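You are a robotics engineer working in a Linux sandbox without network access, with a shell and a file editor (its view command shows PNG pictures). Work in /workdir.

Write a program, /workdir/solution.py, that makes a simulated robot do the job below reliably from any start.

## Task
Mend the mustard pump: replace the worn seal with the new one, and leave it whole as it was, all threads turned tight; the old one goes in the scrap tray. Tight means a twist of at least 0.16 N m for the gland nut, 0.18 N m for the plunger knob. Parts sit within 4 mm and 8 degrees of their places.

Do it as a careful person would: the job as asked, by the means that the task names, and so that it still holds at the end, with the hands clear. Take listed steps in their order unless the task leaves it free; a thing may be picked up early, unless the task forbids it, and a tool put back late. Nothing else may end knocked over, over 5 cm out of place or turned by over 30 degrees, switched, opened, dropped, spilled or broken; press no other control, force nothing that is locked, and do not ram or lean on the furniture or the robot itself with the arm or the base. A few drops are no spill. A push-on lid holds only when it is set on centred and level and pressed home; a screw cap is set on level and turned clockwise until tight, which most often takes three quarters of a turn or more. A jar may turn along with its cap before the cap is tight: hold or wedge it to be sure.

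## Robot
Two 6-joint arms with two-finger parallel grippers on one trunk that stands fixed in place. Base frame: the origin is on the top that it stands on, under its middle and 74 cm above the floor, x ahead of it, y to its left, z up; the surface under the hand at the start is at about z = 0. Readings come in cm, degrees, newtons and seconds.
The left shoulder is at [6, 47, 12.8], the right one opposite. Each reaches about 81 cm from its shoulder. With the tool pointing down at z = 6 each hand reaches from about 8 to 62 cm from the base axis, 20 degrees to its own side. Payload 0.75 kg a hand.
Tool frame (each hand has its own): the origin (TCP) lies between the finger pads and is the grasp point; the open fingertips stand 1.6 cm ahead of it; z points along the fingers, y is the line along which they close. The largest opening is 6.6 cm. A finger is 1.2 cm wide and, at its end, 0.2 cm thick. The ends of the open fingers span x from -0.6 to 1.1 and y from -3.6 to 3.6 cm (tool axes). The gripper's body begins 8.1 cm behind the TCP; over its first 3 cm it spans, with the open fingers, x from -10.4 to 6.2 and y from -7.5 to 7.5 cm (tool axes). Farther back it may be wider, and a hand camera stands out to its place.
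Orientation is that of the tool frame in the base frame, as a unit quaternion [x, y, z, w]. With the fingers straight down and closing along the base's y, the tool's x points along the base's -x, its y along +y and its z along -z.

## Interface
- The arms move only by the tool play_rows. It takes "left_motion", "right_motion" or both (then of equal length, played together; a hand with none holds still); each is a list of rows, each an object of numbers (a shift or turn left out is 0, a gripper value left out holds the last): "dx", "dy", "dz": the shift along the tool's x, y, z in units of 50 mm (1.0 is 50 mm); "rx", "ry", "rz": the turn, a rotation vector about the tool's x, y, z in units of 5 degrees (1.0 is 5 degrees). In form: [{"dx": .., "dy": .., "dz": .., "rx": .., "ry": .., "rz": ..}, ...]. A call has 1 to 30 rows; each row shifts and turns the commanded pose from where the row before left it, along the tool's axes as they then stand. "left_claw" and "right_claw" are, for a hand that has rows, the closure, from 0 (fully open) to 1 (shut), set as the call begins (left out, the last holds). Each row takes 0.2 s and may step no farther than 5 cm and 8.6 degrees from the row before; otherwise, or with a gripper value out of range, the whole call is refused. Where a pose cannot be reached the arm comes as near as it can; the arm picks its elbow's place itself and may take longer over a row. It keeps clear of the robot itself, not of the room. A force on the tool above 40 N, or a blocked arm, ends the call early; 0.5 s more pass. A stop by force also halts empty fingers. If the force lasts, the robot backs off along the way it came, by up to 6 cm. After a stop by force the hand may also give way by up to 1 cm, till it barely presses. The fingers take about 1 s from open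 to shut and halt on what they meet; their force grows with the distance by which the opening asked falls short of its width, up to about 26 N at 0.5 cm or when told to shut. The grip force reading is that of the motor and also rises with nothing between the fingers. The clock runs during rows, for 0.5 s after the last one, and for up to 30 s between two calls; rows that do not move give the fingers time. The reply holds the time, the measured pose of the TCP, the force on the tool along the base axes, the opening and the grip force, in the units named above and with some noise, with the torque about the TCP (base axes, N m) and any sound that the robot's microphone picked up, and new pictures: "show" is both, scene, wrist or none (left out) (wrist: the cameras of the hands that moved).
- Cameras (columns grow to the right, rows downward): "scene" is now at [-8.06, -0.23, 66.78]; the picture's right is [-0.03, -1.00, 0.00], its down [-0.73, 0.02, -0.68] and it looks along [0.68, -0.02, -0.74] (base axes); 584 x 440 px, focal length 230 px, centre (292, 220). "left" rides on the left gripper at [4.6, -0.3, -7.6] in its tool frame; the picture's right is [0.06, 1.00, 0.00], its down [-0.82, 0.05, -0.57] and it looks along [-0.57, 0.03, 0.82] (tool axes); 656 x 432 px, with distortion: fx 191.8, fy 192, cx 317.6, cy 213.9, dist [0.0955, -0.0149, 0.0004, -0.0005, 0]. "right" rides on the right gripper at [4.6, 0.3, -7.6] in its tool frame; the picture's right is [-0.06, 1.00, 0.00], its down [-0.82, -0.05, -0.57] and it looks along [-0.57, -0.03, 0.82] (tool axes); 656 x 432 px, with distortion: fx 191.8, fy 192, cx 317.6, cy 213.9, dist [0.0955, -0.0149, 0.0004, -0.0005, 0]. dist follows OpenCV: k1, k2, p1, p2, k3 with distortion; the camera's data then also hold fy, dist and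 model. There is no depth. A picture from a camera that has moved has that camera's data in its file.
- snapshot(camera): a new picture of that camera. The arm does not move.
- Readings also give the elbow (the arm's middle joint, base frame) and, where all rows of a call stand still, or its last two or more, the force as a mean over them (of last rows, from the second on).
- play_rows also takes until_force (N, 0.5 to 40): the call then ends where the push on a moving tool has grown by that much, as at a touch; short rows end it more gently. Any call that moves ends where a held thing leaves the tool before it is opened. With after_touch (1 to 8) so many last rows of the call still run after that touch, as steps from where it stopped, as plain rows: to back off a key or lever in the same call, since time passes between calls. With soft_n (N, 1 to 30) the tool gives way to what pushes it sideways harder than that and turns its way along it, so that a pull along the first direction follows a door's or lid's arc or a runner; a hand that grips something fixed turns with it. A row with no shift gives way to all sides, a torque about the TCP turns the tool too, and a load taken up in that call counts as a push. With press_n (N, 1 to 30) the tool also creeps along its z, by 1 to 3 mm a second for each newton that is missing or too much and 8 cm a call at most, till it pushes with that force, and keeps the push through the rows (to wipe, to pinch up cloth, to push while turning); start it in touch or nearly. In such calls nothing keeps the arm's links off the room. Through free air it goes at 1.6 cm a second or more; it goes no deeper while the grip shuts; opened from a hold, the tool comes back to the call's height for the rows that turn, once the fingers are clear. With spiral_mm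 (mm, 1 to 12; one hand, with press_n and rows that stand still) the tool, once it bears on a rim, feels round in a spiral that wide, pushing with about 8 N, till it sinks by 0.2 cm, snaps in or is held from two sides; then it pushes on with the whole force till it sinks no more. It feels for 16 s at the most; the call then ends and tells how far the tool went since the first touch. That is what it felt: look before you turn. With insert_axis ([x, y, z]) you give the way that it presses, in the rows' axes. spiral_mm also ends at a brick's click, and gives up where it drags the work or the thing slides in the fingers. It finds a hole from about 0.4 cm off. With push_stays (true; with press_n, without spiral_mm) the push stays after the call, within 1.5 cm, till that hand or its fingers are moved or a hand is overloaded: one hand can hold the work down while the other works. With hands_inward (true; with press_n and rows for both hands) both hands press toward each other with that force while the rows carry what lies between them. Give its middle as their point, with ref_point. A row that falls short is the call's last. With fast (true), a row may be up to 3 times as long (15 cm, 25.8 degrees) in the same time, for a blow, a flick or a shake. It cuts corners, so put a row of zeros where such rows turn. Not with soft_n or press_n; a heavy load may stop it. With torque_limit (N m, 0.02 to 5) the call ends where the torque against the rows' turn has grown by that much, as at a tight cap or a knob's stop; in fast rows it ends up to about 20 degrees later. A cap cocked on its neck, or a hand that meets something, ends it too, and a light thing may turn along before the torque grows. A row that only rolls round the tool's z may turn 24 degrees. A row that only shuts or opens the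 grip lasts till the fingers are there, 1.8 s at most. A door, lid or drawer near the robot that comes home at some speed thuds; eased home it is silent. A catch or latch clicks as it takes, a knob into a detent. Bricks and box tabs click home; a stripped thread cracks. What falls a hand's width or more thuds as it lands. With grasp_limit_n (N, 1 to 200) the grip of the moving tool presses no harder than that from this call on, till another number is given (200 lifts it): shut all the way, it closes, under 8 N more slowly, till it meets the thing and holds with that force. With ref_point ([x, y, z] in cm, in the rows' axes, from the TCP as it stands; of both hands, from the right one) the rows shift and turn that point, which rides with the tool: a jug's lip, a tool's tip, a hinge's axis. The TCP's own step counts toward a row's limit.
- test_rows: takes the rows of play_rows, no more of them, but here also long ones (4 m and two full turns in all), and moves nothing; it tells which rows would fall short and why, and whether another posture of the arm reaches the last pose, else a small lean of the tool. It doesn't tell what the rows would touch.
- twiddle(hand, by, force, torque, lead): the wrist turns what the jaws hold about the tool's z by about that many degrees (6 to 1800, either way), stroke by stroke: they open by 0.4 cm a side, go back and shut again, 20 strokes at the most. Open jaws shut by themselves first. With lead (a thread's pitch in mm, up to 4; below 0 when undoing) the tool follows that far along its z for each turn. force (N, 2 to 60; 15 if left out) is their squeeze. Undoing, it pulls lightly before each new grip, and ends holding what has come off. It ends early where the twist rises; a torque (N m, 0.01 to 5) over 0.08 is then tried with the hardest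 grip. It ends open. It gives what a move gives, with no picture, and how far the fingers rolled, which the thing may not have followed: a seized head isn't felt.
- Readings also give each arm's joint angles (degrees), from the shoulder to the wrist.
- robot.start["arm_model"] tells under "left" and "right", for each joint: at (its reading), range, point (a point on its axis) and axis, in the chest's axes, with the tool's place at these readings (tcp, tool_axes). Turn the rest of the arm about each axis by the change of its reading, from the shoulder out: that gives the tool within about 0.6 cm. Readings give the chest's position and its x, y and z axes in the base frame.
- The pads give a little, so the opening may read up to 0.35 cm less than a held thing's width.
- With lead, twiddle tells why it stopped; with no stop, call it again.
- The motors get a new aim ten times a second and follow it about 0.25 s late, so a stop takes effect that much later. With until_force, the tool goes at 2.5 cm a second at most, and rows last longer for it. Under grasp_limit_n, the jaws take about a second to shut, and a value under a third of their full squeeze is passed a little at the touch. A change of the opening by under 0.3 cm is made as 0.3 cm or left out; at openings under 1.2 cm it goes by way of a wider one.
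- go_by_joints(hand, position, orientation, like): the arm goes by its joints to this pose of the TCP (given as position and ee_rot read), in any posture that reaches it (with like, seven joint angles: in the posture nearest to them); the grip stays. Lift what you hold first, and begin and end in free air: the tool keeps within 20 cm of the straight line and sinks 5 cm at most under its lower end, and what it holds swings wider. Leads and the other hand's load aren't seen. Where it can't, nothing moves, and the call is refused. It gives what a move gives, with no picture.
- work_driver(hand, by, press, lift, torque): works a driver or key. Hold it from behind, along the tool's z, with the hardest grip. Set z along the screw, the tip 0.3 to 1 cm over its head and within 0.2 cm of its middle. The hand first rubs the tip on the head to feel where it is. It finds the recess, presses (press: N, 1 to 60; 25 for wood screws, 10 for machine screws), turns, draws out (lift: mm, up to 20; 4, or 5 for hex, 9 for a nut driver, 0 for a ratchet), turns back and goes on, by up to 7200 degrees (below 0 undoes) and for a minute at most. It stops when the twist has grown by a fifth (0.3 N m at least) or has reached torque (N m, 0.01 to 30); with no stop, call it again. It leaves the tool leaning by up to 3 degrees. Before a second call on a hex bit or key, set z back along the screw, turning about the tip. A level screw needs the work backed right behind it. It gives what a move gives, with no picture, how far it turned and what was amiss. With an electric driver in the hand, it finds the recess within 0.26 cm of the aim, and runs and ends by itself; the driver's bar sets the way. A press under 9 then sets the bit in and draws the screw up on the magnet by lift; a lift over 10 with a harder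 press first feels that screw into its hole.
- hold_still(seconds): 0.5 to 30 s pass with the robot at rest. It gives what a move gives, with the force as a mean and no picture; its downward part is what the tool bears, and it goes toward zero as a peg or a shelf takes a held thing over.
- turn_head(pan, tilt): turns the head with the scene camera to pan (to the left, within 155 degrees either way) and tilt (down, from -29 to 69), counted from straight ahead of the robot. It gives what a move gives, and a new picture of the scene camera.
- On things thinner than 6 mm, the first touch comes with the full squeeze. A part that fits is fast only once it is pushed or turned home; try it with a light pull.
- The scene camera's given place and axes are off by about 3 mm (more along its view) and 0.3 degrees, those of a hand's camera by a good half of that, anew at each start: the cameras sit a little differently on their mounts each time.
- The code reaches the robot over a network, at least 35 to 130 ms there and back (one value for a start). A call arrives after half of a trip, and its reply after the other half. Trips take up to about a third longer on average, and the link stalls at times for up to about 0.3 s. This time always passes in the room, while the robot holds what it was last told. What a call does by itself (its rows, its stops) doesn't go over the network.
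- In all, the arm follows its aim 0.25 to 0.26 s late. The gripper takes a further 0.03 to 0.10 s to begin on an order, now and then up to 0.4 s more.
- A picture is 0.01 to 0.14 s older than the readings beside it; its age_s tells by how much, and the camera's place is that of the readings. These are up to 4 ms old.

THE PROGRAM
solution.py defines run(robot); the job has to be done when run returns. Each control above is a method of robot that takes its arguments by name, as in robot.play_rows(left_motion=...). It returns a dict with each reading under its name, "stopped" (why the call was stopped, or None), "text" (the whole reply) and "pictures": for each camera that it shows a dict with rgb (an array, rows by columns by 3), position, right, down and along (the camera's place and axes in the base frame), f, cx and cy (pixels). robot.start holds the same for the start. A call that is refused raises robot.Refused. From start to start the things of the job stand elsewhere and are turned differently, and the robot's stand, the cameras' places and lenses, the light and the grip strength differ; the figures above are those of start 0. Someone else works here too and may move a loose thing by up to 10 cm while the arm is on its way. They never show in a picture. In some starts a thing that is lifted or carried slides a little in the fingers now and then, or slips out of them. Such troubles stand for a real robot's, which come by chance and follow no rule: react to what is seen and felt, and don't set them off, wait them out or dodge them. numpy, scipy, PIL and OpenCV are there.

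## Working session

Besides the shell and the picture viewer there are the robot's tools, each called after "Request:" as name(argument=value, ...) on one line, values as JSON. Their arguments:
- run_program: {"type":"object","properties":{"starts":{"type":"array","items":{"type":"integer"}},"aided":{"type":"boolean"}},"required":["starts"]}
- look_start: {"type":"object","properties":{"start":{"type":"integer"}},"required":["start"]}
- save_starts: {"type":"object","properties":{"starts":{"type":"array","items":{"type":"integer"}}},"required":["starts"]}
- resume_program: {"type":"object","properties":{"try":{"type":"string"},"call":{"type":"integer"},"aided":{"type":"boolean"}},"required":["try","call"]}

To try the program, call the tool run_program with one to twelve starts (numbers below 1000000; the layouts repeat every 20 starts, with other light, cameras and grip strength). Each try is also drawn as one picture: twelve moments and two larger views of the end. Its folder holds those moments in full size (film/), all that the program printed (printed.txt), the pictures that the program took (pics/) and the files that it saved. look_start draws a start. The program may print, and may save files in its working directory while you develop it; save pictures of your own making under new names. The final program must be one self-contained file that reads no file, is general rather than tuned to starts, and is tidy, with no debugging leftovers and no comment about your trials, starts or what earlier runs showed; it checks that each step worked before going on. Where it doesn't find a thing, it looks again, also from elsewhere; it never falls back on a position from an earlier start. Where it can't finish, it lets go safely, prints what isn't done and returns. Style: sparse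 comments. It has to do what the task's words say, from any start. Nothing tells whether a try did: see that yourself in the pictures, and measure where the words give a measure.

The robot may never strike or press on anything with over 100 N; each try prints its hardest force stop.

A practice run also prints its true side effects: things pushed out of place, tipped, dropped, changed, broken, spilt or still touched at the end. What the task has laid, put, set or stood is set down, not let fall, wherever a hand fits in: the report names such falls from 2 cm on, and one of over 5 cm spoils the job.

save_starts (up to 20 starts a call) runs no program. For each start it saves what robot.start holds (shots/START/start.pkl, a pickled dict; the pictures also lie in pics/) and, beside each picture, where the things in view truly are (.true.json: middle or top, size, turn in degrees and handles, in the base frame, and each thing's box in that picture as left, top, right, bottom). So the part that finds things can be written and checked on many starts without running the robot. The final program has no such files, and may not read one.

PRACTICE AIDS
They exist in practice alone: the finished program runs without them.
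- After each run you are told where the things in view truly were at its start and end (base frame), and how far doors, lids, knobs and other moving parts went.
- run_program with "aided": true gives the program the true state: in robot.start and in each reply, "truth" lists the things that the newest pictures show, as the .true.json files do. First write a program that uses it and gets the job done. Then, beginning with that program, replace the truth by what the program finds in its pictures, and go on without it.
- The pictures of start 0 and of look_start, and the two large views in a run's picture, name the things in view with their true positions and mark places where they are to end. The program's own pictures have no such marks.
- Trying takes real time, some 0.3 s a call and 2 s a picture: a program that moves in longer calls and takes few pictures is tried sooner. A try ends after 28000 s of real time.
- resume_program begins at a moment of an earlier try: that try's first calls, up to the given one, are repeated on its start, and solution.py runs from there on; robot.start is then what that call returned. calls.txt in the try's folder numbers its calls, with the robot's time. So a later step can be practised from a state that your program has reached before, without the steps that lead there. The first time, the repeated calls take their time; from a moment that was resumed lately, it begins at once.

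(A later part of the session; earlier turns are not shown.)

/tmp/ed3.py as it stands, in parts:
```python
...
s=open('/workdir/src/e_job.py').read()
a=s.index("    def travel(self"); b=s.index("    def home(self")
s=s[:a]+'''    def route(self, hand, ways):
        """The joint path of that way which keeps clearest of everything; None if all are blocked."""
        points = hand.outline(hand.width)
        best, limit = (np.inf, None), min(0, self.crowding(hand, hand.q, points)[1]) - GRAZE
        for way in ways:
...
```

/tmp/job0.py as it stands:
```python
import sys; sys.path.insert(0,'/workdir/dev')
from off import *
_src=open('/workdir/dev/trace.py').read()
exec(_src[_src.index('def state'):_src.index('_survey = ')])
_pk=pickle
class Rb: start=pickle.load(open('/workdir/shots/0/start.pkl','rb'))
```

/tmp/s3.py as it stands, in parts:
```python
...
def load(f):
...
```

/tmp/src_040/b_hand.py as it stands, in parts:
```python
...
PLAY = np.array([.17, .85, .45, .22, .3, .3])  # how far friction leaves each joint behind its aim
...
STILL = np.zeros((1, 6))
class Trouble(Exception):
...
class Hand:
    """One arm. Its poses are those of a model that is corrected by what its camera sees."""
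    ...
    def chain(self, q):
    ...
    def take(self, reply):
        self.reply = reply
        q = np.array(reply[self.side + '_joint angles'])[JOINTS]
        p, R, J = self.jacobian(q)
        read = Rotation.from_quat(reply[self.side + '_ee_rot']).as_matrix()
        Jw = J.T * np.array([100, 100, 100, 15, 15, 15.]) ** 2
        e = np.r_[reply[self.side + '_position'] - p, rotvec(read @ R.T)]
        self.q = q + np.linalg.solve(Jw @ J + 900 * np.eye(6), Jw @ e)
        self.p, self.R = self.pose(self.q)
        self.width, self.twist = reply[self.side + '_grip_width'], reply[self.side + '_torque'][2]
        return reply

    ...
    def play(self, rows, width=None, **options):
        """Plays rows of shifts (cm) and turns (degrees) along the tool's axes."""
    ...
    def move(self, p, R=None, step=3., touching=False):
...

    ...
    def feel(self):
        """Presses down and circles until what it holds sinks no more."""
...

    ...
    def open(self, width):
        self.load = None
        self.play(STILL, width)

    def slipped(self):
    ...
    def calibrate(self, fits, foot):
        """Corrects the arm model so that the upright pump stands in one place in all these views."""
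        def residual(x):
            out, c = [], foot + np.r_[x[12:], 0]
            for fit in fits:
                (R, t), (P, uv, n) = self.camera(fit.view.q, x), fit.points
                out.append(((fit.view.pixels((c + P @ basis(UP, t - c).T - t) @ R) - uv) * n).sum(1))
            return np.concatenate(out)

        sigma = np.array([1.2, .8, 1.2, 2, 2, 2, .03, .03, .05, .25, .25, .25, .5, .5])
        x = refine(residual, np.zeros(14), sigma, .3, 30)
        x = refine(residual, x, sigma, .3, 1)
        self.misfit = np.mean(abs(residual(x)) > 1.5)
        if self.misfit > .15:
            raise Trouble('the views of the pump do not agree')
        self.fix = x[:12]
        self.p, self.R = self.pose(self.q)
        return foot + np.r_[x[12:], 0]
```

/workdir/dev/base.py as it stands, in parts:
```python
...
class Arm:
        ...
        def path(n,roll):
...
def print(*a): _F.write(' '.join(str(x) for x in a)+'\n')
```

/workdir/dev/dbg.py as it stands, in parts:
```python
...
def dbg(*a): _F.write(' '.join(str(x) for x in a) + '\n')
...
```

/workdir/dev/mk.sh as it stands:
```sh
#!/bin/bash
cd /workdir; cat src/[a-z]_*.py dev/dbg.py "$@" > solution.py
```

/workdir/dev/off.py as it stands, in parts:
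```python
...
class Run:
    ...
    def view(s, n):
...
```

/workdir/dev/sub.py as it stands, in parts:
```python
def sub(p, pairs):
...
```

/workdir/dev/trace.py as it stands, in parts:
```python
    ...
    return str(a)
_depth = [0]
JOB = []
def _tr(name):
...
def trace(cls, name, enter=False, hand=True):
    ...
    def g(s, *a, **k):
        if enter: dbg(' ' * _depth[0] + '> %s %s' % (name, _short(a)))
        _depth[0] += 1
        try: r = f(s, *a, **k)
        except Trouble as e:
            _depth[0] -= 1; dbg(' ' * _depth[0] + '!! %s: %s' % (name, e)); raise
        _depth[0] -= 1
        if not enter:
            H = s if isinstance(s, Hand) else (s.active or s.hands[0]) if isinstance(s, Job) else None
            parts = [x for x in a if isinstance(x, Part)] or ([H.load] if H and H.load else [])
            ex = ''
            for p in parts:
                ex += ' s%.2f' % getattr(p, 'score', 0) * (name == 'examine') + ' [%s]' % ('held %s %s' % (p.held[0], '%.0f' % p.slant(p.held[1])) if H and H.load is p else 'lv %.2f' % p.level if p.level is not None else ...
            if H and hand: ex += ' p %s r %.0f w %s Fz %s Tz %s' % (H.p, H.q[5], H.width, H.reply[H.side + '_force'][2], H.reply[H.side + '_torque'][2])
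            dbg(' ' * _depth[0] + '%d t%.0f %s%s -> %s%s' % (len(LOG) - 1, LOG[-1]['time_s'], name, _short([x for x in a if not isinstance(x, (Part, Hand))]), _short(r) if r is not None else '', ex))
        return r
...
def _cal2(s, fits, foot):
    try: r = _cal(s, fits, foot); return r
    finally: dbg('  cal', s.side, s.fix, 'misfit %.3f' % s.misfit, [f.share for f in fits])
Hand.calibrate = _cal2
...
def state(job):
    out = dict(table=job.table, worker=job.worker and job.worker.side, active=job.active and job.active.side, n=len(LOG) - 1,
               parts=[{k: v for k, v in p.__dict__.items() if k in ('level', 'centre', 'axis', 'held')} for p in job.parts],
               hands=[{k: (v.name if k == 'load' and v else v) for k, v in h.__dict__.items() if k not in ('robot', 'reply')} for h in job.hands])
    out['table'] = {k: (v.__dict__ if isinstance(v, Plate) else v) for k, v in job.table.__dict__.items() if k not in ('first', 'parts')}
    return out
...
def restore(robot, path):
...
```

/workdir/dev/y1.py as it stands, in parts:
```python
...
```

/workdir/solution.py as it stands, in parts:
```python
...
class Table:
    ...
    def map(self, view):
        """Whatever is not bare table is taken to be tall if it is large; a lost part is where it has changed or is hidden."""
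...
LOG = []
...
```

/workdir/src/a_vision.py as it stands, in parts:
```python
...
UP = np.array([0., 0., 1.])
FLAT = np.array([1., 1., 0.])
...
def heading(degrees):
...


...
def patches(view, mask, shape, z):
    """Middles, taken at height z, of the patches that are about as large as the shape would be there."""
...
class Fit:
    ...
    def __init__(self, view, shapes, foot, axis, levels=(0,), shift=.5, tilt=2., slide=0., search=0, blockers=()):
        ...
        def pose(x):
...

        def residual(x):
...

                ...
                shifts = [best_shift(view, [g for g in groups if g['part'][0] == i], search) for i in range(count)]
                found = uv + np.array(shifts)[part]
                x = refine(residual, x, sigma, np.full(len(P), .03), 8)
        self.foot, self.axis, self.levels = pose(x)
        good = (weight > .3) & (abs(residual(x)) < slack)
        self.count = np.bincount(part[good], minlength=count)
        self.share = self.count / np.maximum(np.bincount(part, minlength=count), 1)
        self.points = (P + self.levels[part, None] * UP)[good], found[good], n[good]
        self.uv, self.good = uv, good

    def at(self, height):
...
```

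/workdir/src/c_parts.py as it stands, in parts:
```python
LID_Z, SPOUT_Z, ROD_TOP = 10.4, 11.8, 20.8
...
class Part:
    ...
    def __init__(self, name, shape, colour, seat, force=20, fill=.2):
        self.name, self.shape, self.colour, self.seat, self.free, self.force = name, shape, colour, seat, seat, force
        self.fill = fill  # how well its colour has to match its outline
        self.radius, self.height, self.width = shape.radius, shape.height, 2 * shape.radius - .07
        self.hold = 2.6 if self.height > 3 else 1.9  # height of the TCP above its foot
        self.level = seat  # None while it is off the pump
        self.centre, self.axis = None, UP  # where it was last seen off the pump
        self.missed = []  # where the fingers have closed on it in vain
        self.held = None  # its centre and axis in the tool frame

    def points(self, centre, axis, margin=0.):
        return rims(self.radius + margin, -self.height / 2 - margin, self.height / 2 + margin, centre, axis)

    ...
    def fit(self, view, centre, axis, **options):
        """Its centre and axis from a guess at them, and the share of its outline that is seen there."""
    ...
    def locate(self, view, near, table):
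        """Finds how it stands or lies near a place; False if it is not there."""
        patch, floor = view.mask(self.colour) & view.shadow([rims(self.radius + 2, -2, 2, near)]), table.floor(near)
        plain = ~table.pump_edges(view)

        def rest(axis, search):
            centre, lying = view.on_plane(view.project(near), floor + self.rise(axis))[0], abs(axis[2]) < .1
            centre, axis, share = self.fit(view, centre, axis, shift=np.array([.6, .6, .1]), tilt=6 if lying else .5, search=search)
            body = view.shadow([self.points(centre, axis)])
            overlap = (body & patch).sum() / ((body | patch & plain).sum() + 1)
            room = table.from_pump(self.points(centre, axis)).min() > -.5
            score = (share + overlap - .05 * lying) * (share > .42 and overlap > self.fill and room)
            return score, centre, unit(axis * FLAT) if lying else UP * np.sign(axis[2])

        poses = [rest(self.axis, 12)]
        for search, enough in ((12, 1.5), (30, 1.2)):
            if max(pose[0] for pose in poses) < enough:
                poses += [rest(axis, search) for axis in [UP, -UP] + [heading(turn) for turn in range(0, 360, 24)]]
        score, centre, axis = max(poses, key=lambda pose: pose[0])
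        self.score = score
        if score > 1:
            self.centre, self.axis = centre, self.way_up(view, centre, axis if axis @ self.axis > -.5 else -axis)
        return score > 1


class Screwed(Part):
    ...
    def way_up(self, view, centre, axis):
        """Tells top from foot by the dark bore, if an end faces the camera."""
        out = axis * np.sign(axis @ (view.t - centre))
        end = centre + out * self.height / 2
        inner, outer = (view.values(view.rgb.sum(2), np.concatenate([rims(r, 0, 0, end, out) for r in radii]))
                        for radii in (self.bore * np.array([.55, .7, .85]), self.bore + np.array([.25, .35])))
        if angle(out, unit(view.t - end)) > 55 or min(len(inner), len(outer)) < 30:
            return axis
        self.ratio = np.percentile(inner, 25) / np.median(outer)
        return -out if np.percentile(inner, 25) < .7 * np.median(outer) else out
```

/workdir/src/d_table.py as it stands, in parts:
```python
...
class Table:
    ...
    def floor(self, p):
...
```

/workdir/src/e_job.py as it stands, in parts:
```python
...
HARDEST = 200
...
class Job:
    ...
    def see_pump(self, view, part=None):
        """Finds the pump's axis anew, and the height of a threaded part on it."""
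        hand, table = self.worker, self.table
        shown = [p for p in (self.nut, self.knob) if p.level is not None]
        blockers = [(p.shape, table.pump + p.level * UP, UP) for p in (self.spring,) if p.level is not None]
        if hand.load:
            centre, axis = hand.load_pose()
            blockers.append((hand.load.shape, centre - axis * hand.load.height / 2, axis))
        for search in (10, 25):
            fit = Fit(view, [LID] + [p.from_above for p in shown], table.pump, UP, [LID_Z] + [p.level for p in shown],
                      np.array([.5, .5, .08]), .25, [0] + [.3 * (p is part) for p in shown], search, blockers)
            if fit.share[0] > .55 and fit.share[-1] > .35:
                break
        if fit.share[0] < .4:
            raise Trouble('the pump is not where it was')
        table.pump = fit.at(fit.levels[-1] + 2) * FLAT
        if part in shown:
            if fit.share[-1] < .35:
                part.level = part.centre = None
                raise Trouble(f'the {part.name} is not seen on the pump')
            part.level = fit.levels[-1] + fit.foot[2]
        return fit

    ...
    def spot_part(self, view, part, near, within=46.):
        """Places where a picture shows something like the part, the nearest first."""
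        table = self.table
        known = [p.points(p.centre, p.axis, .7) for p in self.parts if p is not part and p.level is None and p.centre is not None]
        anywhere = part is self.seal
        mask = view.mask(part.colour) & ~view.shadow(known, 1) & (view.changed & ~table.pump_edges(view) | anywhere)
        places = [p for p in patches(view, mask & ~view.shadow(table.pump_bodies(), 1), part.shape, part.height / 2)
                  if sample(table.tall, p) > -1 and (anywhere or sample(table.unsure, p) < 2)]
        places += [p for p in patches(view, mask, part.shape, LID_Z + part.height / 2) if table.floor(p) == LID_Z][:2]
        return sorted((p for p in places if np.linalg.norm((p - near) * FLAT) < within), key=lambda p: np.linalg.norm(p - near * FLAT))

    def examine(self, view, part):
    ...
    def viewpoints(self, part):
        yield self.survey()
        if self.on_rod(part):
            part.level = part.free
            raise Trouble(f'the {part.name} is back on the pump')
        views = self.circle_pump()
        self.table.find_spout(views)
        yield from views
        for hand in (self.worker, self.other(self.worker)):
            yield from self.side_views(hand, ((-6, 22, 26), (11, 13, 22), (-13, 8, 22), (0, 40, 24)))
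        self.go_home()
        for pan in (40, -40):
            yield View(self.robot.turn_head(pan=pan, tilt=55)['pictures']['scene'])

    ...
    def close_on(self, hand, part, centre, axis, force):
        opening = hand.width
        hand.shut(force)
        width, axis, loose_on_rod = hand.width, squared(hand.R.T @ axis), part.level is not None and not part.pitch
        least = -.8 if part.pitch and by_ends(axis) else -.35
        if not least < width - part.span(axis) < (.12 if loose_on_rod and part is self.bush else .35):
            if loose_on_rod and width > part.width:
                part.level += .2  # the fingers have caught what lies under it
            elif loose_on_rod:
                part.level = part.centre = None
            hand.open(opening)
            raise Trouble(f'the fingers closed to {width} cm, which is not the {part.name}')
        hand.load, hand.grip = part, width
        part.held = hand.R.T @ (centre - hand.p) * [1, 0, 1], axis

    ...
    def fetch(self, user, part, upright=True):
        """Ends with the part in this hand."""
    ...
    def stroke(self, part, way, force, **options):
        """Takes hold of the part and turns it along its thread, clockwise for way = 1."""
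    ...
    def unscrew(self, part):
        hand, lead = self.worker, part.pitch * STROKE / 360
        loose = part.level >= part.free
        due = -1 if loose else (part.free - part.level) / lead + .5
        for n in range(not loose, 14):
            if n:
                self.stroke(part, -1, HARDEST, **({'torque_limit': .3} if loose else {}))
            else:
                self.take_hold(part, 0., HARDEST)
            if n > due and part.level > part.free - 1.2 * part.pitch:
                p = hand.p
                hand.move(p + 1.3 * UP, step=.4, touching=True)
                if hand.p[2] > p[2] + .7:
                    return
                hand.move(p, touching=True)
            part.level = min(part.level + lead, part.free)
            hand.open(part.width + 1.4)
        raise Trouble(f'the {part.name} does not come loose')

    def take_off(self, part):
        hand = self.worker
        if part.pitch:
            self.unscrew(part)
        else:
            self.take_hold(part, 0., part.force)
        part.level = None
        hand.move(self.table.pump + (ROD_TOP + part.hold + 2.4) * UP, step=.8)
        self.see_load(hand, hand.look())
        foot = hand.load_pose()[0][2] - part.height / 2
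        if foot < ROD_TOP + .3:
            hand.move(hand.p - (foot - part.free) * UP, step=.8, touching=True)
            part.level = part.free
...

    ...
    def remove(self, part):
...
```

View /tmp/m.png

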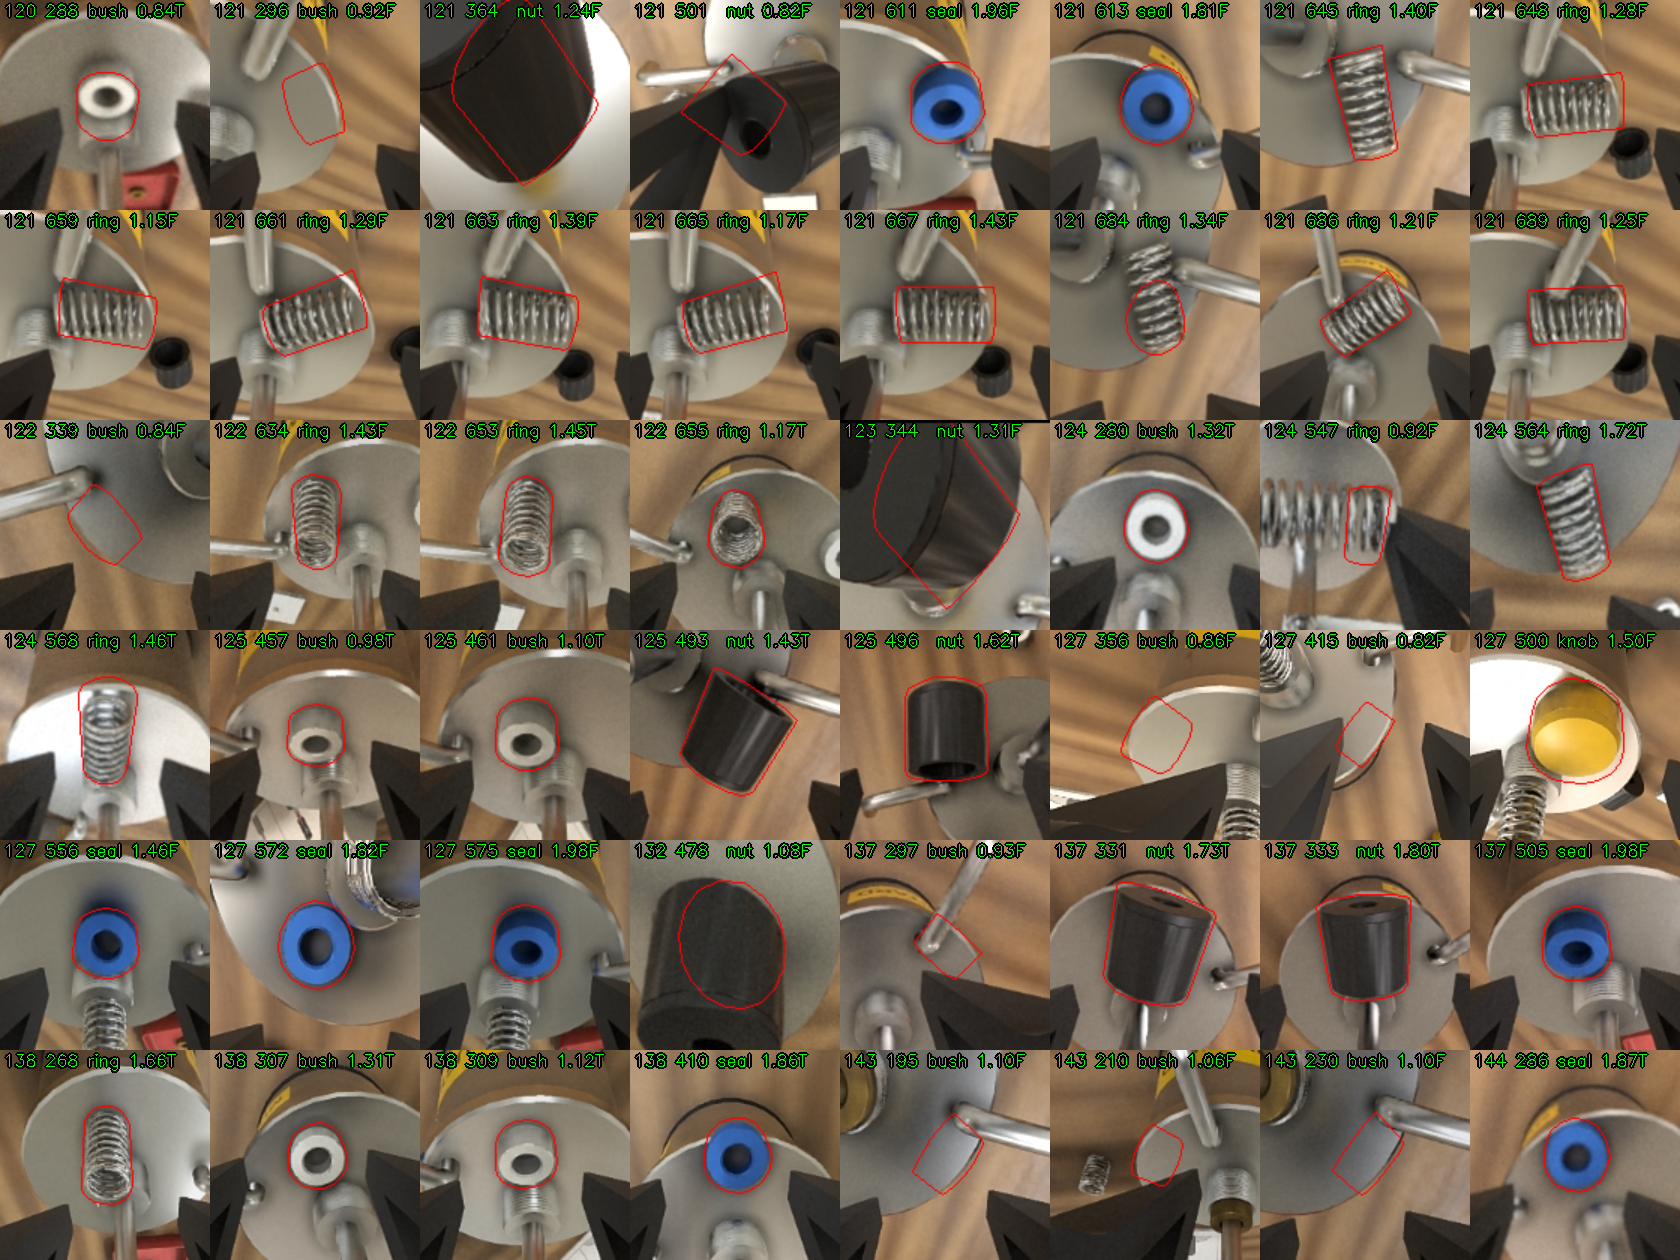

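```bash
cd /workdir && python3 - <<'EOF'
import sys; sys.path.insert(0,'dev')
from sub import sub
sub('src/c_parts.py',[("""        poses = [rest(self.axis, 12)]
        for search, enough in ((12, 1.5), (30, 1.2)):
            if max(pose[0] for pose in poses) < enough:
                poses += [rest(axis, search) for axis in [UP, -UP] + [heading(turn) for turn in range(0, 360, 24)]]
""","""        ring_on_lid = floor == LID_Z and self.height < 1.5  # on its side it would have rolled off
        axes = [UP, -UP] + [heading(turn) for turn in range(0, 360, 24) if not ring_on_lid]
        poses = [rest(UP if ring_on_lid else self.axis, 12)]
        for search, enough in ((12, 1.5), (30, 1.2)):
            if max(pose[0] for pose in poses) < enough:
                poses += [rest(axis, search) for axis in axes]
""")])
EOF
cat > /tmp/s12.py <<'EOF'
exec(open('/tmp/job0.py').read())
import re
for d in sorted(glob.glob('/workdir/runs/04[01]_*')):
    txt=open(d+'/dbg.txt').read(); r=None
    for m in re.finditer(r'> (?:pick|find) \(\w+, ([\w ]+)\)|examine\(view(\d+)\) -> True s([\d.]+) \[at \[(.*?)\] \[(.*?)\]\] T\[(.*?)\]',txt):
        if m.group(1): name=m.group(1); continue
        c=np.array(m.group(4).split(),float); t=np.array(m.group(6).split(','),float)
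        if c[2]>9 and name=='bush':
            if r is None:
                r=Run(os.path.basename(d))
                class R2: start=r.log[0]
                job=restore(R2,d+'/cp_5.pkl' if os.path.exists(d+'/cp_5.pkl') else d+'/cp_4.pkl'); job.worn.level=job.bush.level=None
            v=r.view(int(m.group(2))); job.bush.axis=UP; job.bush.locate(v,c,job.table)
            print(d[-3:],m.group(2),m.group(3),'T' if np.linalg.norm(c-t)<1.5 else 'F','%.2f'%job.bush.score)
EOF
python3 /tmp/s12.py | column -c 160
```

```text
bash: column: command not found
Exception ignored on flushing sys.stdout:
BrokenPipeError: [Errno 32] Broken pipe
```

```bash
cd /workdir && python3 /tmp/s12.py | paste - - - -
```

```text
120 288 0.84 T 0.00	121 296 0.92 F 0.00	122 290 0.72 F 0.00	122 311 0.72 F 0.00
122 332 0.79 F 0.00	122 334 0.65 F 0.00	122 339 0.84 F 0.00	122 360 0.63 F 0.00
123 294 0.67 F 0.00	124 280 1.32 T 1.30	125 457 0.98 T 0.97	125 461 1.10 T 0.00
126 271 0.65 F 0.00	126 273 0.69 F 0.00	127 356 0.86 F 0.00	127 361 0.61 F 0.00
127 384 0.62 F 0.00	127 405 0.64 F 0.00	127 412 0.69 F 0.00	127 415 0.82 F 0.00
132 288 0.59 F 0.00	132 290 0.70 F 0.00	132 292 0.68 F 0.00	132 295 0.77 F 0.00
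132 298 0.77 F 0.00	132 318 0.69 F 0.00	132 339 0.73 F 0.00	132 344 0.76 F 0.00
132 346 0.65 F 0.00	132 351 0.75 F 0.00	132 369 0.62 F 0.00	134 262 0.62 F 0.00
134 279 0.74 F 0.00	134 302 0.73 F 0.99	134 323 0.79 F 0.00	134 327 0.69 F 0.00
137 282 0.63 F 0.00	137 297 0.93 F 0.00	138 307 1.31 T 1.31	138 309 1.12 T 1.13
143 195 1.10 F 0.00	143 210 1.06 F 0.00	143 230 1.10 F 0.00	144 333 1.12 F 0.00
```

```bash
cd /workdir && python3 - <<'EOF'
import sys; sys.path.insert(0,'dev')
from sub import sub
sub('src/b_hand.py',[("""        self.load = None
        self.play(STILL, width)
""","""        p, q, self.load = self.p, self.q, None
        self.play(STILL, width)
        if np.linalg.norm(self.p - p) > .3:  # it had been straining toward an aim that lies farther on
            self.lag = PLAY * np.sign(self.q - q) * (abs(self.q - q) > .3 * PLAY)
            self.aim = self.chain(self.q + self.lag + self.sag)[:2]
""")])
sub('src/c_parts.py',[("""        self.centre, self.axis = None, UP  # where""","""        self.cocked = False  # whether it has fallen onto its thread, and so may sit askew
        self.centre, self.axis = None, UP  # where""")])
sub('src/e_job.py',[("""        places += [p for p in patches(view, mask, part.shape, LID_Z + part.height / 2) if table.floor(p) == LID_Z][:2]
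        return sorted((p for p in places if np.linalg.norm((p - near) * FLAT) < within), key=lambda p: np.linalg.norm(p - near * FLAT))
""","""        places.sort(key=lambda p: np.linalg.norm(p - near))
        places += [p for p in patches(view, mask, part.shape, LID_Z + part.height / 2) if table.floor(p) == LID_Z][:2]
        return [p for p in places if np.linalg.norm((p - near) * FLAT) < within]
"""),('''"""Places where a picture shows something like the part, the nearest first."""''','''"""Places where a picture shows something like the part: on the table, the nearest first, and on the lid."""'''),
("""            part.level = part.free
            raise Trouble(f'the {part.name} is back on the pump')""","""            part.level, part.cocked = part.free, part.pitch > 0
            raise Trouble(f'the {part.name} is back on the pump')"""),
("""        if part in shown:
            if fit.share[-1] < .35:""","""        if part in shown and not part.cocked:
            if fit.share[-1] < .35:"""),
("""part.level is not None and not part.pitch
        least""","""part.level is not None and (part.cocked or not part.pitch)
        least"""),
("""            elif loose_on_rod:
                part.level = part.centre = None
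""","""            elif loose_on_rod:
                part.lose()
"""),
("""                part.level = part.centre = None
                raise Trouble(f'the {part.name} is not seen on the pump')""","""                part.lose()
                raise Trouble(f'the {part.name} is not seen on the pump')"""),
("""            part.level = part.centre = None
            raise Trouble(f'the {part.name} is not on the pump')""","""            part.lose()
            raise Trouble(f'the {part.name} is not on the pump')"""),
("""        loose = part.level >= part.free
        due = -1 if loose else (part.free - part.level) / lead + .5
        for n in range(not loose, 14):
            if n:
                self.stroke(part, -1, HARDEST, **({'torque_limit': .3} if loose else {}))
""","""        due = -1 if part.cocked else (part.free - part.level) / lead + .5
        for n in range(not part.cocked, 14):
            if n:
                self.stroke(part, -1, HARDEST, **({'torque_limit': .3} if part.cocked else {}))
"""),
("""        part.level = None
        hand.move(self.table.pump + (ROD_TOP""","""        part.lose()
        hand.move(self.table.pump + (ROD_TOP"""),
("""        hand = self.worker
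        if part.level is None:
            self.fetch(hand, part)""","""        hand = self.worker
        if part.cocked:
            self.remove(part)
        if part.level is None:
            self.fetch(hand, part)""")])
sub('src/c_parts.py',[("""    def points(self, centre""","""    def lose(self):
        self.level, self.centre, self.cocked = None, None, False

    def points(self, centre""")])
EOF
grep -n "part.centre = None\|\.lose()" src/e_job.py
```

```text
227:                part.lose()
347:        part.centre = None
354:                    part.centre = None
375:                part.lose()
524:        part.lose()
636:            part.lose()
656:                part.centre = None
```

```bash
cd /workdir && cat > /tmp/g1.py <<'EOF'
import re,glob,sys,numpy as np,pickle
np.set_printoptions(precision=2,suppress=True,linewidth=220)
FREE={'plunger knob':(20.05,1.9),'gland nut':(12.7,3.8),'spring':(15.3,3.9),'bush':(13.7,1.2),'new seal':(12.7,1.)}
out={k:[] for k in FREE}
for d in sorted(sum([glob.glob('/workdir/runs/%s_*'%r) for r in sys.argv[1:]],[])):
    try: lines=open(d+'/dbg.txt').read().split('\n')
    except OSError: continue
    L=None; name=None
    for l in lines:
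        m=re.search(r'> put_on \((.*)\)',l)
        if m: name=m.group(1); seq=[]; held=None; continue
        if not name: continue
        m=re.search(r'held \[(.*?)\]',l)
        if m and held is None: held=np.array(m.group(1).split(),float)
        m=re.search(r'(\d+) touch to \[(.*?)\] err \[(.*?)\] Fz (\S+)',l)
        if m: seq.append(('t',int(m.group(1)),float(m.group(2).split()[2])+float(m.group(3).split()[2])))
        m=re.search(r'(\d+) t\d+ feel.* p \[(.*?)\]',l)
        if m: seq.append(('f',int(m.group(1)),float(m.group(2).split()[2])))
        if ' open(' in l or '!!' in l:
            if seq and held is not None:
                L=L or pickle.load(open(d+'/log.pkl','rb'))['log']
                f,h=FREE[name]
                def tz(n): return next((t['centre'][2]-f-h/2 for t in L[n].get('truth',[]) if 'centre' in t and name.split()[-1] in t['name'] and 'worn' not in t['name']),np.nan)
                out[name].append((d[-12:],[(k,round(z-held[2]-f-h/2,2),round(tz(n),2)) for k,n,z in seq[-3:]],'!!' in l))
            name=None
for k,o in out.items():
    g=np.array([x[1][-1][1:] for x in o]); print(k,len(o),'gap',np.percentile(g[:,0],[0,10,50,90,100]),'true',np.nanpercentile(g[:,1],[0,10,50,90,100]),'gap-true',np.nanpercentile(g[:,0]-g[:,1],[0,10,50,90,100]))
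    for x in o:
        if x[2] or any(s[0]=='f' for s in x[1]): print('    ',*x)
EOF
python3 /tmp/g1.py 038 039 041
```

```text
plunger knob 35 gap [-0.39  0.23  0.29  0.32  0.57] true [-0.2   0.1   0.1   0.16  0.2 ] gap-true [-0.19  0.03  0.18  0.21  0.47]
     /038_start84 [('t', np.float64(1.29), 1.1), ('f', np.float64(-0.39), -0.2)] False
     039_start102 [('t', np.float64(0.89), 0.7), ('f', np.float64(0.31), 0.1)] False
     039_start106 [('t', np.float64(0.85), 0.7), ('f', np.float64(0.28), 0.1)] False
     039_start107 [('t', np.float64(0.77), 0.6), ('f', np.float64(0.24), 0.2)] False
     039_start115 [('t', np.float64(0.79), 0.7), ('f', np.float64(0.27), 0.1)] False
     /039_start62 [('t', np.float64(0.8), 0.6), ('f', np.float64(0.31), 0.2)] False
     /039_start84 [('t', np.float64(0.78), 0.6), ('f', np.float64(-0.06), 0.1)] False
     041_start140 [('t', np.float64(0.64), 0.5), ('f', np.float64(0.23), 0.2)] False
     041_start142 [('t', np.float64(0.81), 0.7), ('f', np.float64(0.27), 0.1)] False
     041_start143 [('f', np.float64(0.59), 0.1), ('t', np.float64(0.59), 0.1), ('f', np.float64(0.57), 0.1)] True
     041_start144 [('t', np.float64(0.75), 0.6), ('f', np.float64(0.27), 0.1)] False
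     041_start147 [('t', np.float64(0.79), 0.7), ('f', np.float64(0.29), 0.1)] False
     041_start150 [('t', np.float64(0.71), 0.6), ('f', np.float64(0.13), 0.1)] False
gland nut 35 gap [-0.14  0.15  0.2   0.25  0.37] true [0.  0.  0.  0.  0.2] gap-true [-0.14  0.14  0.2   0.24  0.26]
     /038_start62 [('t', np.float64(3.99), 3.7), ('t', np.float64(3.44), 3.2), ('f', np.float64(0.25), 0.0)] False
     /038_start84 [('t', np.float64(3.42), 3.2), ('t', np.float64(2.99), 2.8), ('f', np.float64(-0.14), 0.0)] False
     /038_start86 [('t', np.float64(3.62), 3.4), ('t', np.float64(3.34), 3.2), ('f', np.float64(0.2), 0.0)] False
     039_start107 [('t', np.float64(3.33), 3.2), ('t', np.float64(2.61), 2.4), ('f', np.float64(0.2), 0.1)] False
     039_start115 [('t', np.float64(3.49), 3.3), ('t', np.float64(3.36), 3.2), ('f', np.float64(0.19), 0.0)] False
     039_start119 [('t', np.float64(4.05), 3.8), ('t', np.float64(3.34), 3.1), ('f', np.float64(0.23), 0.0)] False
     /039_start62 [('t', np.float64(3.4), 3.2), ('t', np.float64(2.89), 2.7), ('f', np.float64(0.11), 0.0)] False
     /039_start84 [('t', np.float64(4.1), 3.9), ('t', np.float64(3.44), 3.3), ('f', np.float64(0.16), 0.0)] False
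     041_start146 [('t', np.float64(3.4), 3.2), ('t', np.float64(3.28), 3.1), ('f', np.float64(0.17), 0.0)] False
     041_start149 [('t', np.float64(4.81), 4.6), ('t', np.float64(4.02), 3.8), ('f', np.float64(0.16), 0.0)] False
spring 36 gap [-0.52 -0.04  0.13  0.26  0.56] true [0.05 0.05 0.15 0.25 0.45] gap-true [-0.57 -0.14 -0.02  0.09  0.51]
     /038_start44 [('t', np.float64(4.56), 4.55), ('t', np.float64(3.82), 3.85), ('f', np.float64(-0.11), 0.05)] False
     /038_start62 [('t', np.float64(1.05), 1.35), ('t', np.float64(0.52), 0.85), ('f', np.float64(-0.52), 0.05)] False
     /038_start84 [('f', np.float64(2.74), 2.85), ('t', np.float64(2.07), 2.25), ('f', np.float64(-0.11), 0.15)] False
     /038_start86 [('t', np.float64(4.71), 4.65), ('t', np.float64(4.08), 4.05), ('f', np.float64(-0.22), 0.05)] False
     041_start146 [('t', np.float64(0.82), 0.15), ('t', np.float64(0.78), 0.05), ('f', np.float64(0.56), 0.05)] True
bush 35 gap [0.06 0.08 0.13 0.23 0.54] true [0.  0.  0.  0.1 0.4] gap-true [0.02 0.06 0.13 0.17 0.21]
     /038_start62 [('t', np.float64(1.73), 1.6), ('t', np.float64(1.24), 1.1), ('f', np.float64(0.13), 0.1)] False
     /038_start78 [('t', np.float64(6.38), 6.3), ('t', np.float64(5.67), 5.6), ('f', np.float64(0.08), 0.0)] False
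     /038_start80 [('t', np.float64(5.91), 5.8), ('t', np.float64(5.64), 5.5), ('f', np.float64(0.54), 0.4)] False
     039_start107 [('t', np.float64(6.37), 6.2), ('t', np.float64(5.75), 5.6), ('f', np.float64(0.17), 0.0)] False
     039_start115 [('t', np.float64(6.23), 6.1), ('t', np.float64(5.47), 5.3), ('f', np.float64(0.16), 0.0)] False
     /039_start87 [('t', np.float64(6.12), 6.0), ('t', np.float64(5.6), 5.5), ('f', np.float64(0.06), 0.0)] False
     041_start144 [('t', np.float64(6.23), 6.1), ('t', np.float64(5.72), 5.6), ('f', np.float64(0.19), 0.0)] False
     041_start145 [('t', np.float64(6.42), 6.3), ('t', np.float64(5.66), 5.6), ('f', np.float64(0.21), 0.1)] False
     041_start147 [('t', np.float64(6.19), 6.1), ('t', np.float64(5.67), 5.5), ('f', np.float64(0.14), 0.0)] False
new seal 35 gap [-0.13 -0.12 -0.04  0.15  0.37] true [0.  0.  0.  0.2 0.5] gap-true [-0.17 -0.13 -0.08 -0.02 -0.01]
     /038_start84 [('t', np.float64(7.28), 7.4), ('t', np.float64(6.54), 6.6), ('f', np.float64(-0.04), 0.0)] False
     /038_start85 [('t', np.float64(7.27), 7.4), ('t', np.float64(6.52), 6.6), ('f', np.float64(-0.07), 0.0)] False
     /038_start86 [('t', np.float64(6.61), 6.6), ('f', np.float64(1.36), 1.4), ('t', np.float64(-0.01), 0.0)] False
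     /038_start89 [('t', np.float64(7.2), 7.3), ('t', np.float64(6.47), 6.6), ('f', np.float64(-0.13), 0.0)] False
     /038_start91 [('t', np.float64(7.26), 7.4), ('t', np.float64(6.51), 6.6), ('f', np.float64(-0.06), 0.1)] False
     039_start101 [('f', np.float64(2.24), 2.4), ('t', np.float64(0.56), 0.7), ('t', np.float64(-0.09), 0.0)] False
     039_start102 [('t', np.float64(6.97), 7.0), ('t', np.float64(6.35), 6.4), ('f', np.float64(-0.01), 0.0)] False
     039_start104 [('t', np.float64(7.29), 7.3), ('t', np.float64(6.57), 6.6), ('f', np.float64(-0.04), 0.0)] False
     039_start106 [('t', np.float64(7.15), 7.2), ('t', np.float64(6.57), 6.6), ('f', np.float64(-0.03), 0.0)] False
     039_start107 [('t', np.float64(7.07), 7.1), ('t', np.float64(6.49), 6.6), ('f', np.float64(-0.04), 0.0)] False
     039_start117 [('t', np.float64(7.23), 7.3), ('t', np.float64(6.53), 6.6), ('f', np.float64(-0.03), 0.0)] False
     039_start119 [('t', np.float64(7.22), 7.3), ('t', np.float64(6.53), 6.6), ('f', np.float64(-0.03), 0.0)] False
     041_start140 [('t', np.float64(7.21), 7.3), ('t', np.float64(6.49), 6.6), ('f', np.float64(-0.08), 0.0)] False
     041_start143 [('f', np.float64(2.67), 2.9), ('t', np.float64(1.23), 1.4), ('t', np.float64(0.23), 0.4)] False
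     041_start145 [('t', np.float64(6.48), 6.6), ('t', np.float64(6.44), 6.6), ('f', np.float64(-0.12), 0.0)] False
     041_start147 [('t', np.float64(7.06), 7.2), ('t', np.float64(6.48), 6.6), ('f', np.float64(-0.13), 0.0)] False
     041_start150 [('t', np.float64(6.43), 6.6), ('f', np.float64(0.99), 1.1), ('t', np.float64(-0.12), 0.0)] False
     041_start156 [('t', np.float64(7.26), 7.3), ('t', np.float64(6.54), 6.6), ('f', np.float64(-0.04), 0.0)] False
```

```bash
cd /workdir && python3 - <<'EOF'
import sys; sys.path.insert(0,'dev')
from sub import sub
sub('src/a_vision.py',[("        self.uv, self.good = uv, good\n","")])
sub('src/b_hand.py',[("""        self.misfit = np.mean(abs(residual(x)) > 1.5)
        if self.misfit > .15:""","""        if np.mean(abs(residual(x)) > 1.5) > .15:"""),("        self.reply = reply\n","")])
sub('src/c_parts.py',[("        self.score = score\n",""),("        self.ratio = np.percentile(inner, 25) / np.median(outer)\n","")])
sub('dev/trace.py',[("'misfit %.3f' % s.misfit, ",""),(" ex += ' s%.2f' % getattr(p, 'score', 0) * (name == 'examine') + "," ex += "),
("_depth = [0]\n","""_take = Hand.take
def _take2(s, reply): s.reply = reply; return _take(s, reply)
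Hand.take = _take2
_depth = [0]
"""),("'axis', 'held')} for p in job.parts]","'axis', 'held', 'cocked')} for p in job.parts]")])
EOF
cat > dev/final.sh <<'EOF'
#!/bin/bash
cd /workdir; python3 - <<'PY'
import glob
open('solution.py','w').write('\n\n\n'.join(open(f).read().strip('\n') for f in sorted(glob.glob('src/[a-z]_*.py'))) + '\n')
PY
EOF
chmod +x dev/final.sh; dev/final.sh; python3 - <<'EOF'
import ast,re,collections
src=open('/workdir/solution.py').read(); t=ast.parse(src)
loads=collections.Counter(); stores=collections.Counter(); defs=[]
for n in ast.walk(t):
    if isinstance(n,ast.Attribute): (loads if isinstance(n.ctx,ast.Load) else stores)[n.attr]+=1
    if isinstance(n,ast.Name): (loads if isinstance(n.ctx,ast.Load) else stores)[n.id]+=1
    if isinstance(n,(ast.FunctionDef,ast.ClassDef)): defs.append(n.name)
print('never read',[k for k in stores if not loads[k]],[d for d in defs if not loads[d]])
for f in ast.walk(t):
    if isinstance(f,ast.FunctionDef):
        names=[n for n in ast.walk(f) if isinstance(n,ast.Name)]
        used={n.id for n in names if isinstance(n.ctx,ast.Load)}
        un=({n.id for n in names}|{a.arg for a in f.args.args})-used-{'_','self'}
        if un: print(f.name,un)
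print(max(map(len,src.split('\n'))), sum(len(l)>130 for l in src.split('\n')), len(src.split('\n')))
EOF
```

```text
never read ['_'] ['run']
way_up {'centre', 'view'}
134 5 1602
```

```bash
cd /workdir && cat /tmp/t2.py; python3 /tmp/t2.py 041_start158 041_start145 041_start147 041_start153 | cut -c1-260
```

```text
import sys,re,pickle,glob,numpy as np
for a in sys.argv[1:]:
    d='/workdir/runs/'+a
    L=pickle.load(open(d+'/log.pkl','rb'))['log']; txt=open(d+'/dbg.txt').read()
    side=re.search(r'worker (\w+)',txt).group(1); print(a)
    for k,m in enumerate(re.finditer(r'(\d+) t\d+ tighten\(\) -> (\w+)',txt)):
        n=int(m.group(1)); i0=n-1
        while 'pictures' not in L[i0] or not L[i0]['pictures']: i0-=1
        i1=n
        while not L[i1].get('pictures'): i1+=1
        def T(i,name):
            t=[t for t in L[i].get('truth',[]) if name in t['name'] and 'centre' in t]; return (t[0]['yaw'],t[0]['centre'][:2]) if t else None
        name='nut' if k==0 else 'knob'
        print('  ',name,m.group(2),'before',T(i0,name),T(i0,'mustard'),'after',T(i1,name),T(i1,'mustard'))
        rows=[i for i in range(i0+1,n) if L[i][side+'_grip_width']<4.6]
        print('      roll ',' '.join('%5.0f'%(L[i][side+'_joint angles'][6]-L[rows[0]][side+'_joint angles'][6]) for i in rows))
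        print('      twist',' '.join('%5.2f'%L[i][side+'_torque'][2] for i in rows))
        print('      Fz   ',' '.join('%5.1f'%L[i][side+'_force'][2] for i in rows))
        print('      Fxy  ',' '.join('%5.1f'%np.hypot(*L[i][side+'_force'][:2]) for i in rows))
        print('      yaw  ',' '.join('%5.0f'%(T(i,name) or [np.nan])[0] for i in rows))
        print('      pump ',' '.join('%5.0f'%(T(i,'mustard') or [np.nan])[0] for i in rows))
041_start158
   nut True before (-89.0, [24.5, -8.0]) (-90.0, [22.3, -8.0]) after (-89.0, [24.5, -8.0]) (-90.0, [22.3, -8.0])
      roll      0    -0     0     0
      twist  0.03 -0.15  0.32  0.79
      Fz     -0.2   6.5  10.1   4.4
      Fxy     6.5   4.8  10.6   2.6
      yaw     -89   -89   -89   -89
      pump    -90   -90   -90   -90
   knob True before (-87.0, [24.5, -8.0]) (-90.0, [22.3, -8.0]) after (-114.0, [24.5, -8.0]) (-90.0, [22.3, -8.0])
      roll      0    -1     1     4     6     9    12    15    18    21    24    27
      twist  0.01 -0.08  0.24  0.25  0.24  0.25  0.26  0.28  0.32  0.31  0.35  0.37
      Fz     -0.7  13.3   7.4  12.8   4.9   3.0   3.6  -0.1   0.8  -0.1   4.0  12.6
      Fxy     4.1   5.9   2.3   7.6   3.8   4.9   1.9   7.1   6.3  13.1   2.6   7.7
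      yaw     -87   -87   -88   -91   -94   -97  -100  -102  -105  -108  -111  -114
      pump    -90   -90   -90   -90   -90   -90   -90   -90   -90   -90   -90   -90
041_start145
   nut True before (-65.0, [29.6, -8.1]) (-91.0, [27.3, -8.0]) after (-77.0, [29.6, -8.1]) (-91.0, [27.3, -8.0])
      roll      0    -0     1     4     7    10    12    13
      twist -0.01 -0.05  0.20  0.27  0.30  0.28  0.34  0.79
      Fz      4.3   1.5   7.4   7.9   4.3   6.8   0.5   0.4
      Fxy     0.7   1.2   8.6   8.8   7.6   7.5   0.7   2.4
      yaw     -65   -65   -66   -69   -71   -74   -77   -77
      pump    -91   -91   -91   -91   -91   -91   -91   -91
   knob True before (-136.0, [29.5, -8.0]) (-92.0, [27.3, -8.0]) after (-163.0, [29.5, -8.1]) (-92.0, [27.3, -8.0])
      roll      0     0     1     4     7    10    13    16    19    22    25    28
      twist -0.04 -0.05  0.21  0.18  0.23  0.23  0.22  0.26  0.25  0.25  0.28  0.35
      Fz      5.4  11.2   7.4  10.7   9.0   1.9   9.3   8.6  11.0   5.0   9.8   7.2
      Fxy    21.6  13.3   9.4  11.2  10.0   1.7  10.8  13.8  14.4  10.3  13.0   7.4
      yaw    -136  -136  -137  -140  -143  -146  -149  -152  -154  -157  -160  -163
      pump    -92   -92   -92   -92   -92   -92   -92   -92   -92   -92   -92   -92
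041_start147
   nut True before (-82.0, [29.5, 2.0]) (-90.0, [27.3, 2.0]) after (-85.0, [29.5, 2.0]) (-90.0, [27.3, 2.0])
      roll      0     0    -1    -3
      twist -0.04  0.00  0.41  0.36
      Fz     10.8  10.0   4.5   0.5
      Fxy    11.6  11.5   2.1   2.4
      yaw     -82   -82   -83   -85
      pump    -90   -90   -90   -90
   knob True before (-96.0, [29.5, 2.0]) (-90.0, [27.2, 2.0]) after (-116.0, [29.5, 2.0]) (-90.0, [27.2, 2.0])
      roll      0     0    -0    -3    -6    -9   -12   -14   -18   -20
      twist  0.03 -0.22  0.25  0.24  0.27  0.27  0.26  0.30  0.32  0.37
      Fz     -1.0  14.4  14.0   4.7   4.5   3.9   3.5   3.7   3.6   4.6
      Fxy     3.6  15.5  16.9   0.6   0.9   1.1   2.2   1.6   1.2   1.2
      yaw     -96   -96   -96   -99  -102  -105  -108  -111  -114  -116
      pump    -90   -90   -90   -90   -90   -90   -90   -90   -90   -90
041_start153
   nut True before (-52.0, [24.5, -8.0]) (-90.0, [22.3, -8.0]) after (-55.0, [24.5, -8.0]) (-90.0, [22.3, -8.0])
      roll      0     0     1     3
      twist  0.03  0.00  0.30  0.44
      Fz      2.0   8.2   5.7   4.6
      Fxy     4.2   4.8   2.7   1.1
      yaw     -52   -52   -53   -55
      pump    -90   -90   -90   -90
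   knob True before (-164.0, [24.5, -8.0]) (-90.0, [22.3, -8.0]) after (180.0, [24.5, -8.0]) (-90.0, [22.3, -8.0])
      roll      0    -0    -0     2     5     8    11    14    17
      twist  0.02 -0.27  0.18  0.27  0.28  0.31  0.33  0.35  0.37
      Fz      0.6  11.3  12.5   6.8   1.8   5.6   5.5   1.7   7.7
      Fxy     3.6   9.0   6.1   4.0   3.5   0.4   1.6   4.0   3.2
      yaw    -164  -164  -164  -166  -169  -172  -175  -177   180
      pump    -90   -90   -90   -90   -90   -90   -90   -90   -90
```

```bash
cd /workdir && cat > dev/y10.py <<'EOF'
_rng = []
_play = Hand.play
_drops = []
def _let_slip(s):
    part = s.load
    _drops.append(part); s.load = None
    _play(s, STILL, min(part.width + 1.2, 6.6)); _play(s, [STILL[0]] * 3); _play(s, STILL, 0); s.load = part
    dbg('DROP', part.name, 'at', s.p, 'w', s.width); print('DROP', part.name, s.p - [0, 0, 0])
    return _play(s, STILL)
def _play2(s, rows, width=None, **o):
    if not _rng: _rng.append(np.random.default_rng(int(abs(LOG[0]['right_position'][1]) * 100 + abs(LOG[0]['left_force'][0]) * 1000)))
    rng = _rng[0]
    moved = sum(np.linalg.norm(r[:3]) for r in rows)
    if s.load and s.load.level is None and len(_drops) < 3 and s.load not in _drops[-1:]:
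        if o.get('grasp_limit_n') == HARDEST and s.load.pitch and rng.random() < .4:
            return _let_slip(s)
        if moved > 3 and not o and len(rows) > 2 and s.p[2] > 5 and rng.random() < .07:
            k = int(rng.integers(1, len(rows)))
            _play(s, rows[:k], width); _let_slip(s)
            return _play(s, rows[k:])
    return _play(s, rows, width, **o)
Hand.play = _play2
EOF
dev/mk.sh dev/trace.py dev/y1.py dev/y10.py && python3 -c "import ast;ast.parse(open('solution.py').read())"; df -h /workdir | tail -1
```

```text
/dev/vda        252G   14G   69G  17% /
```

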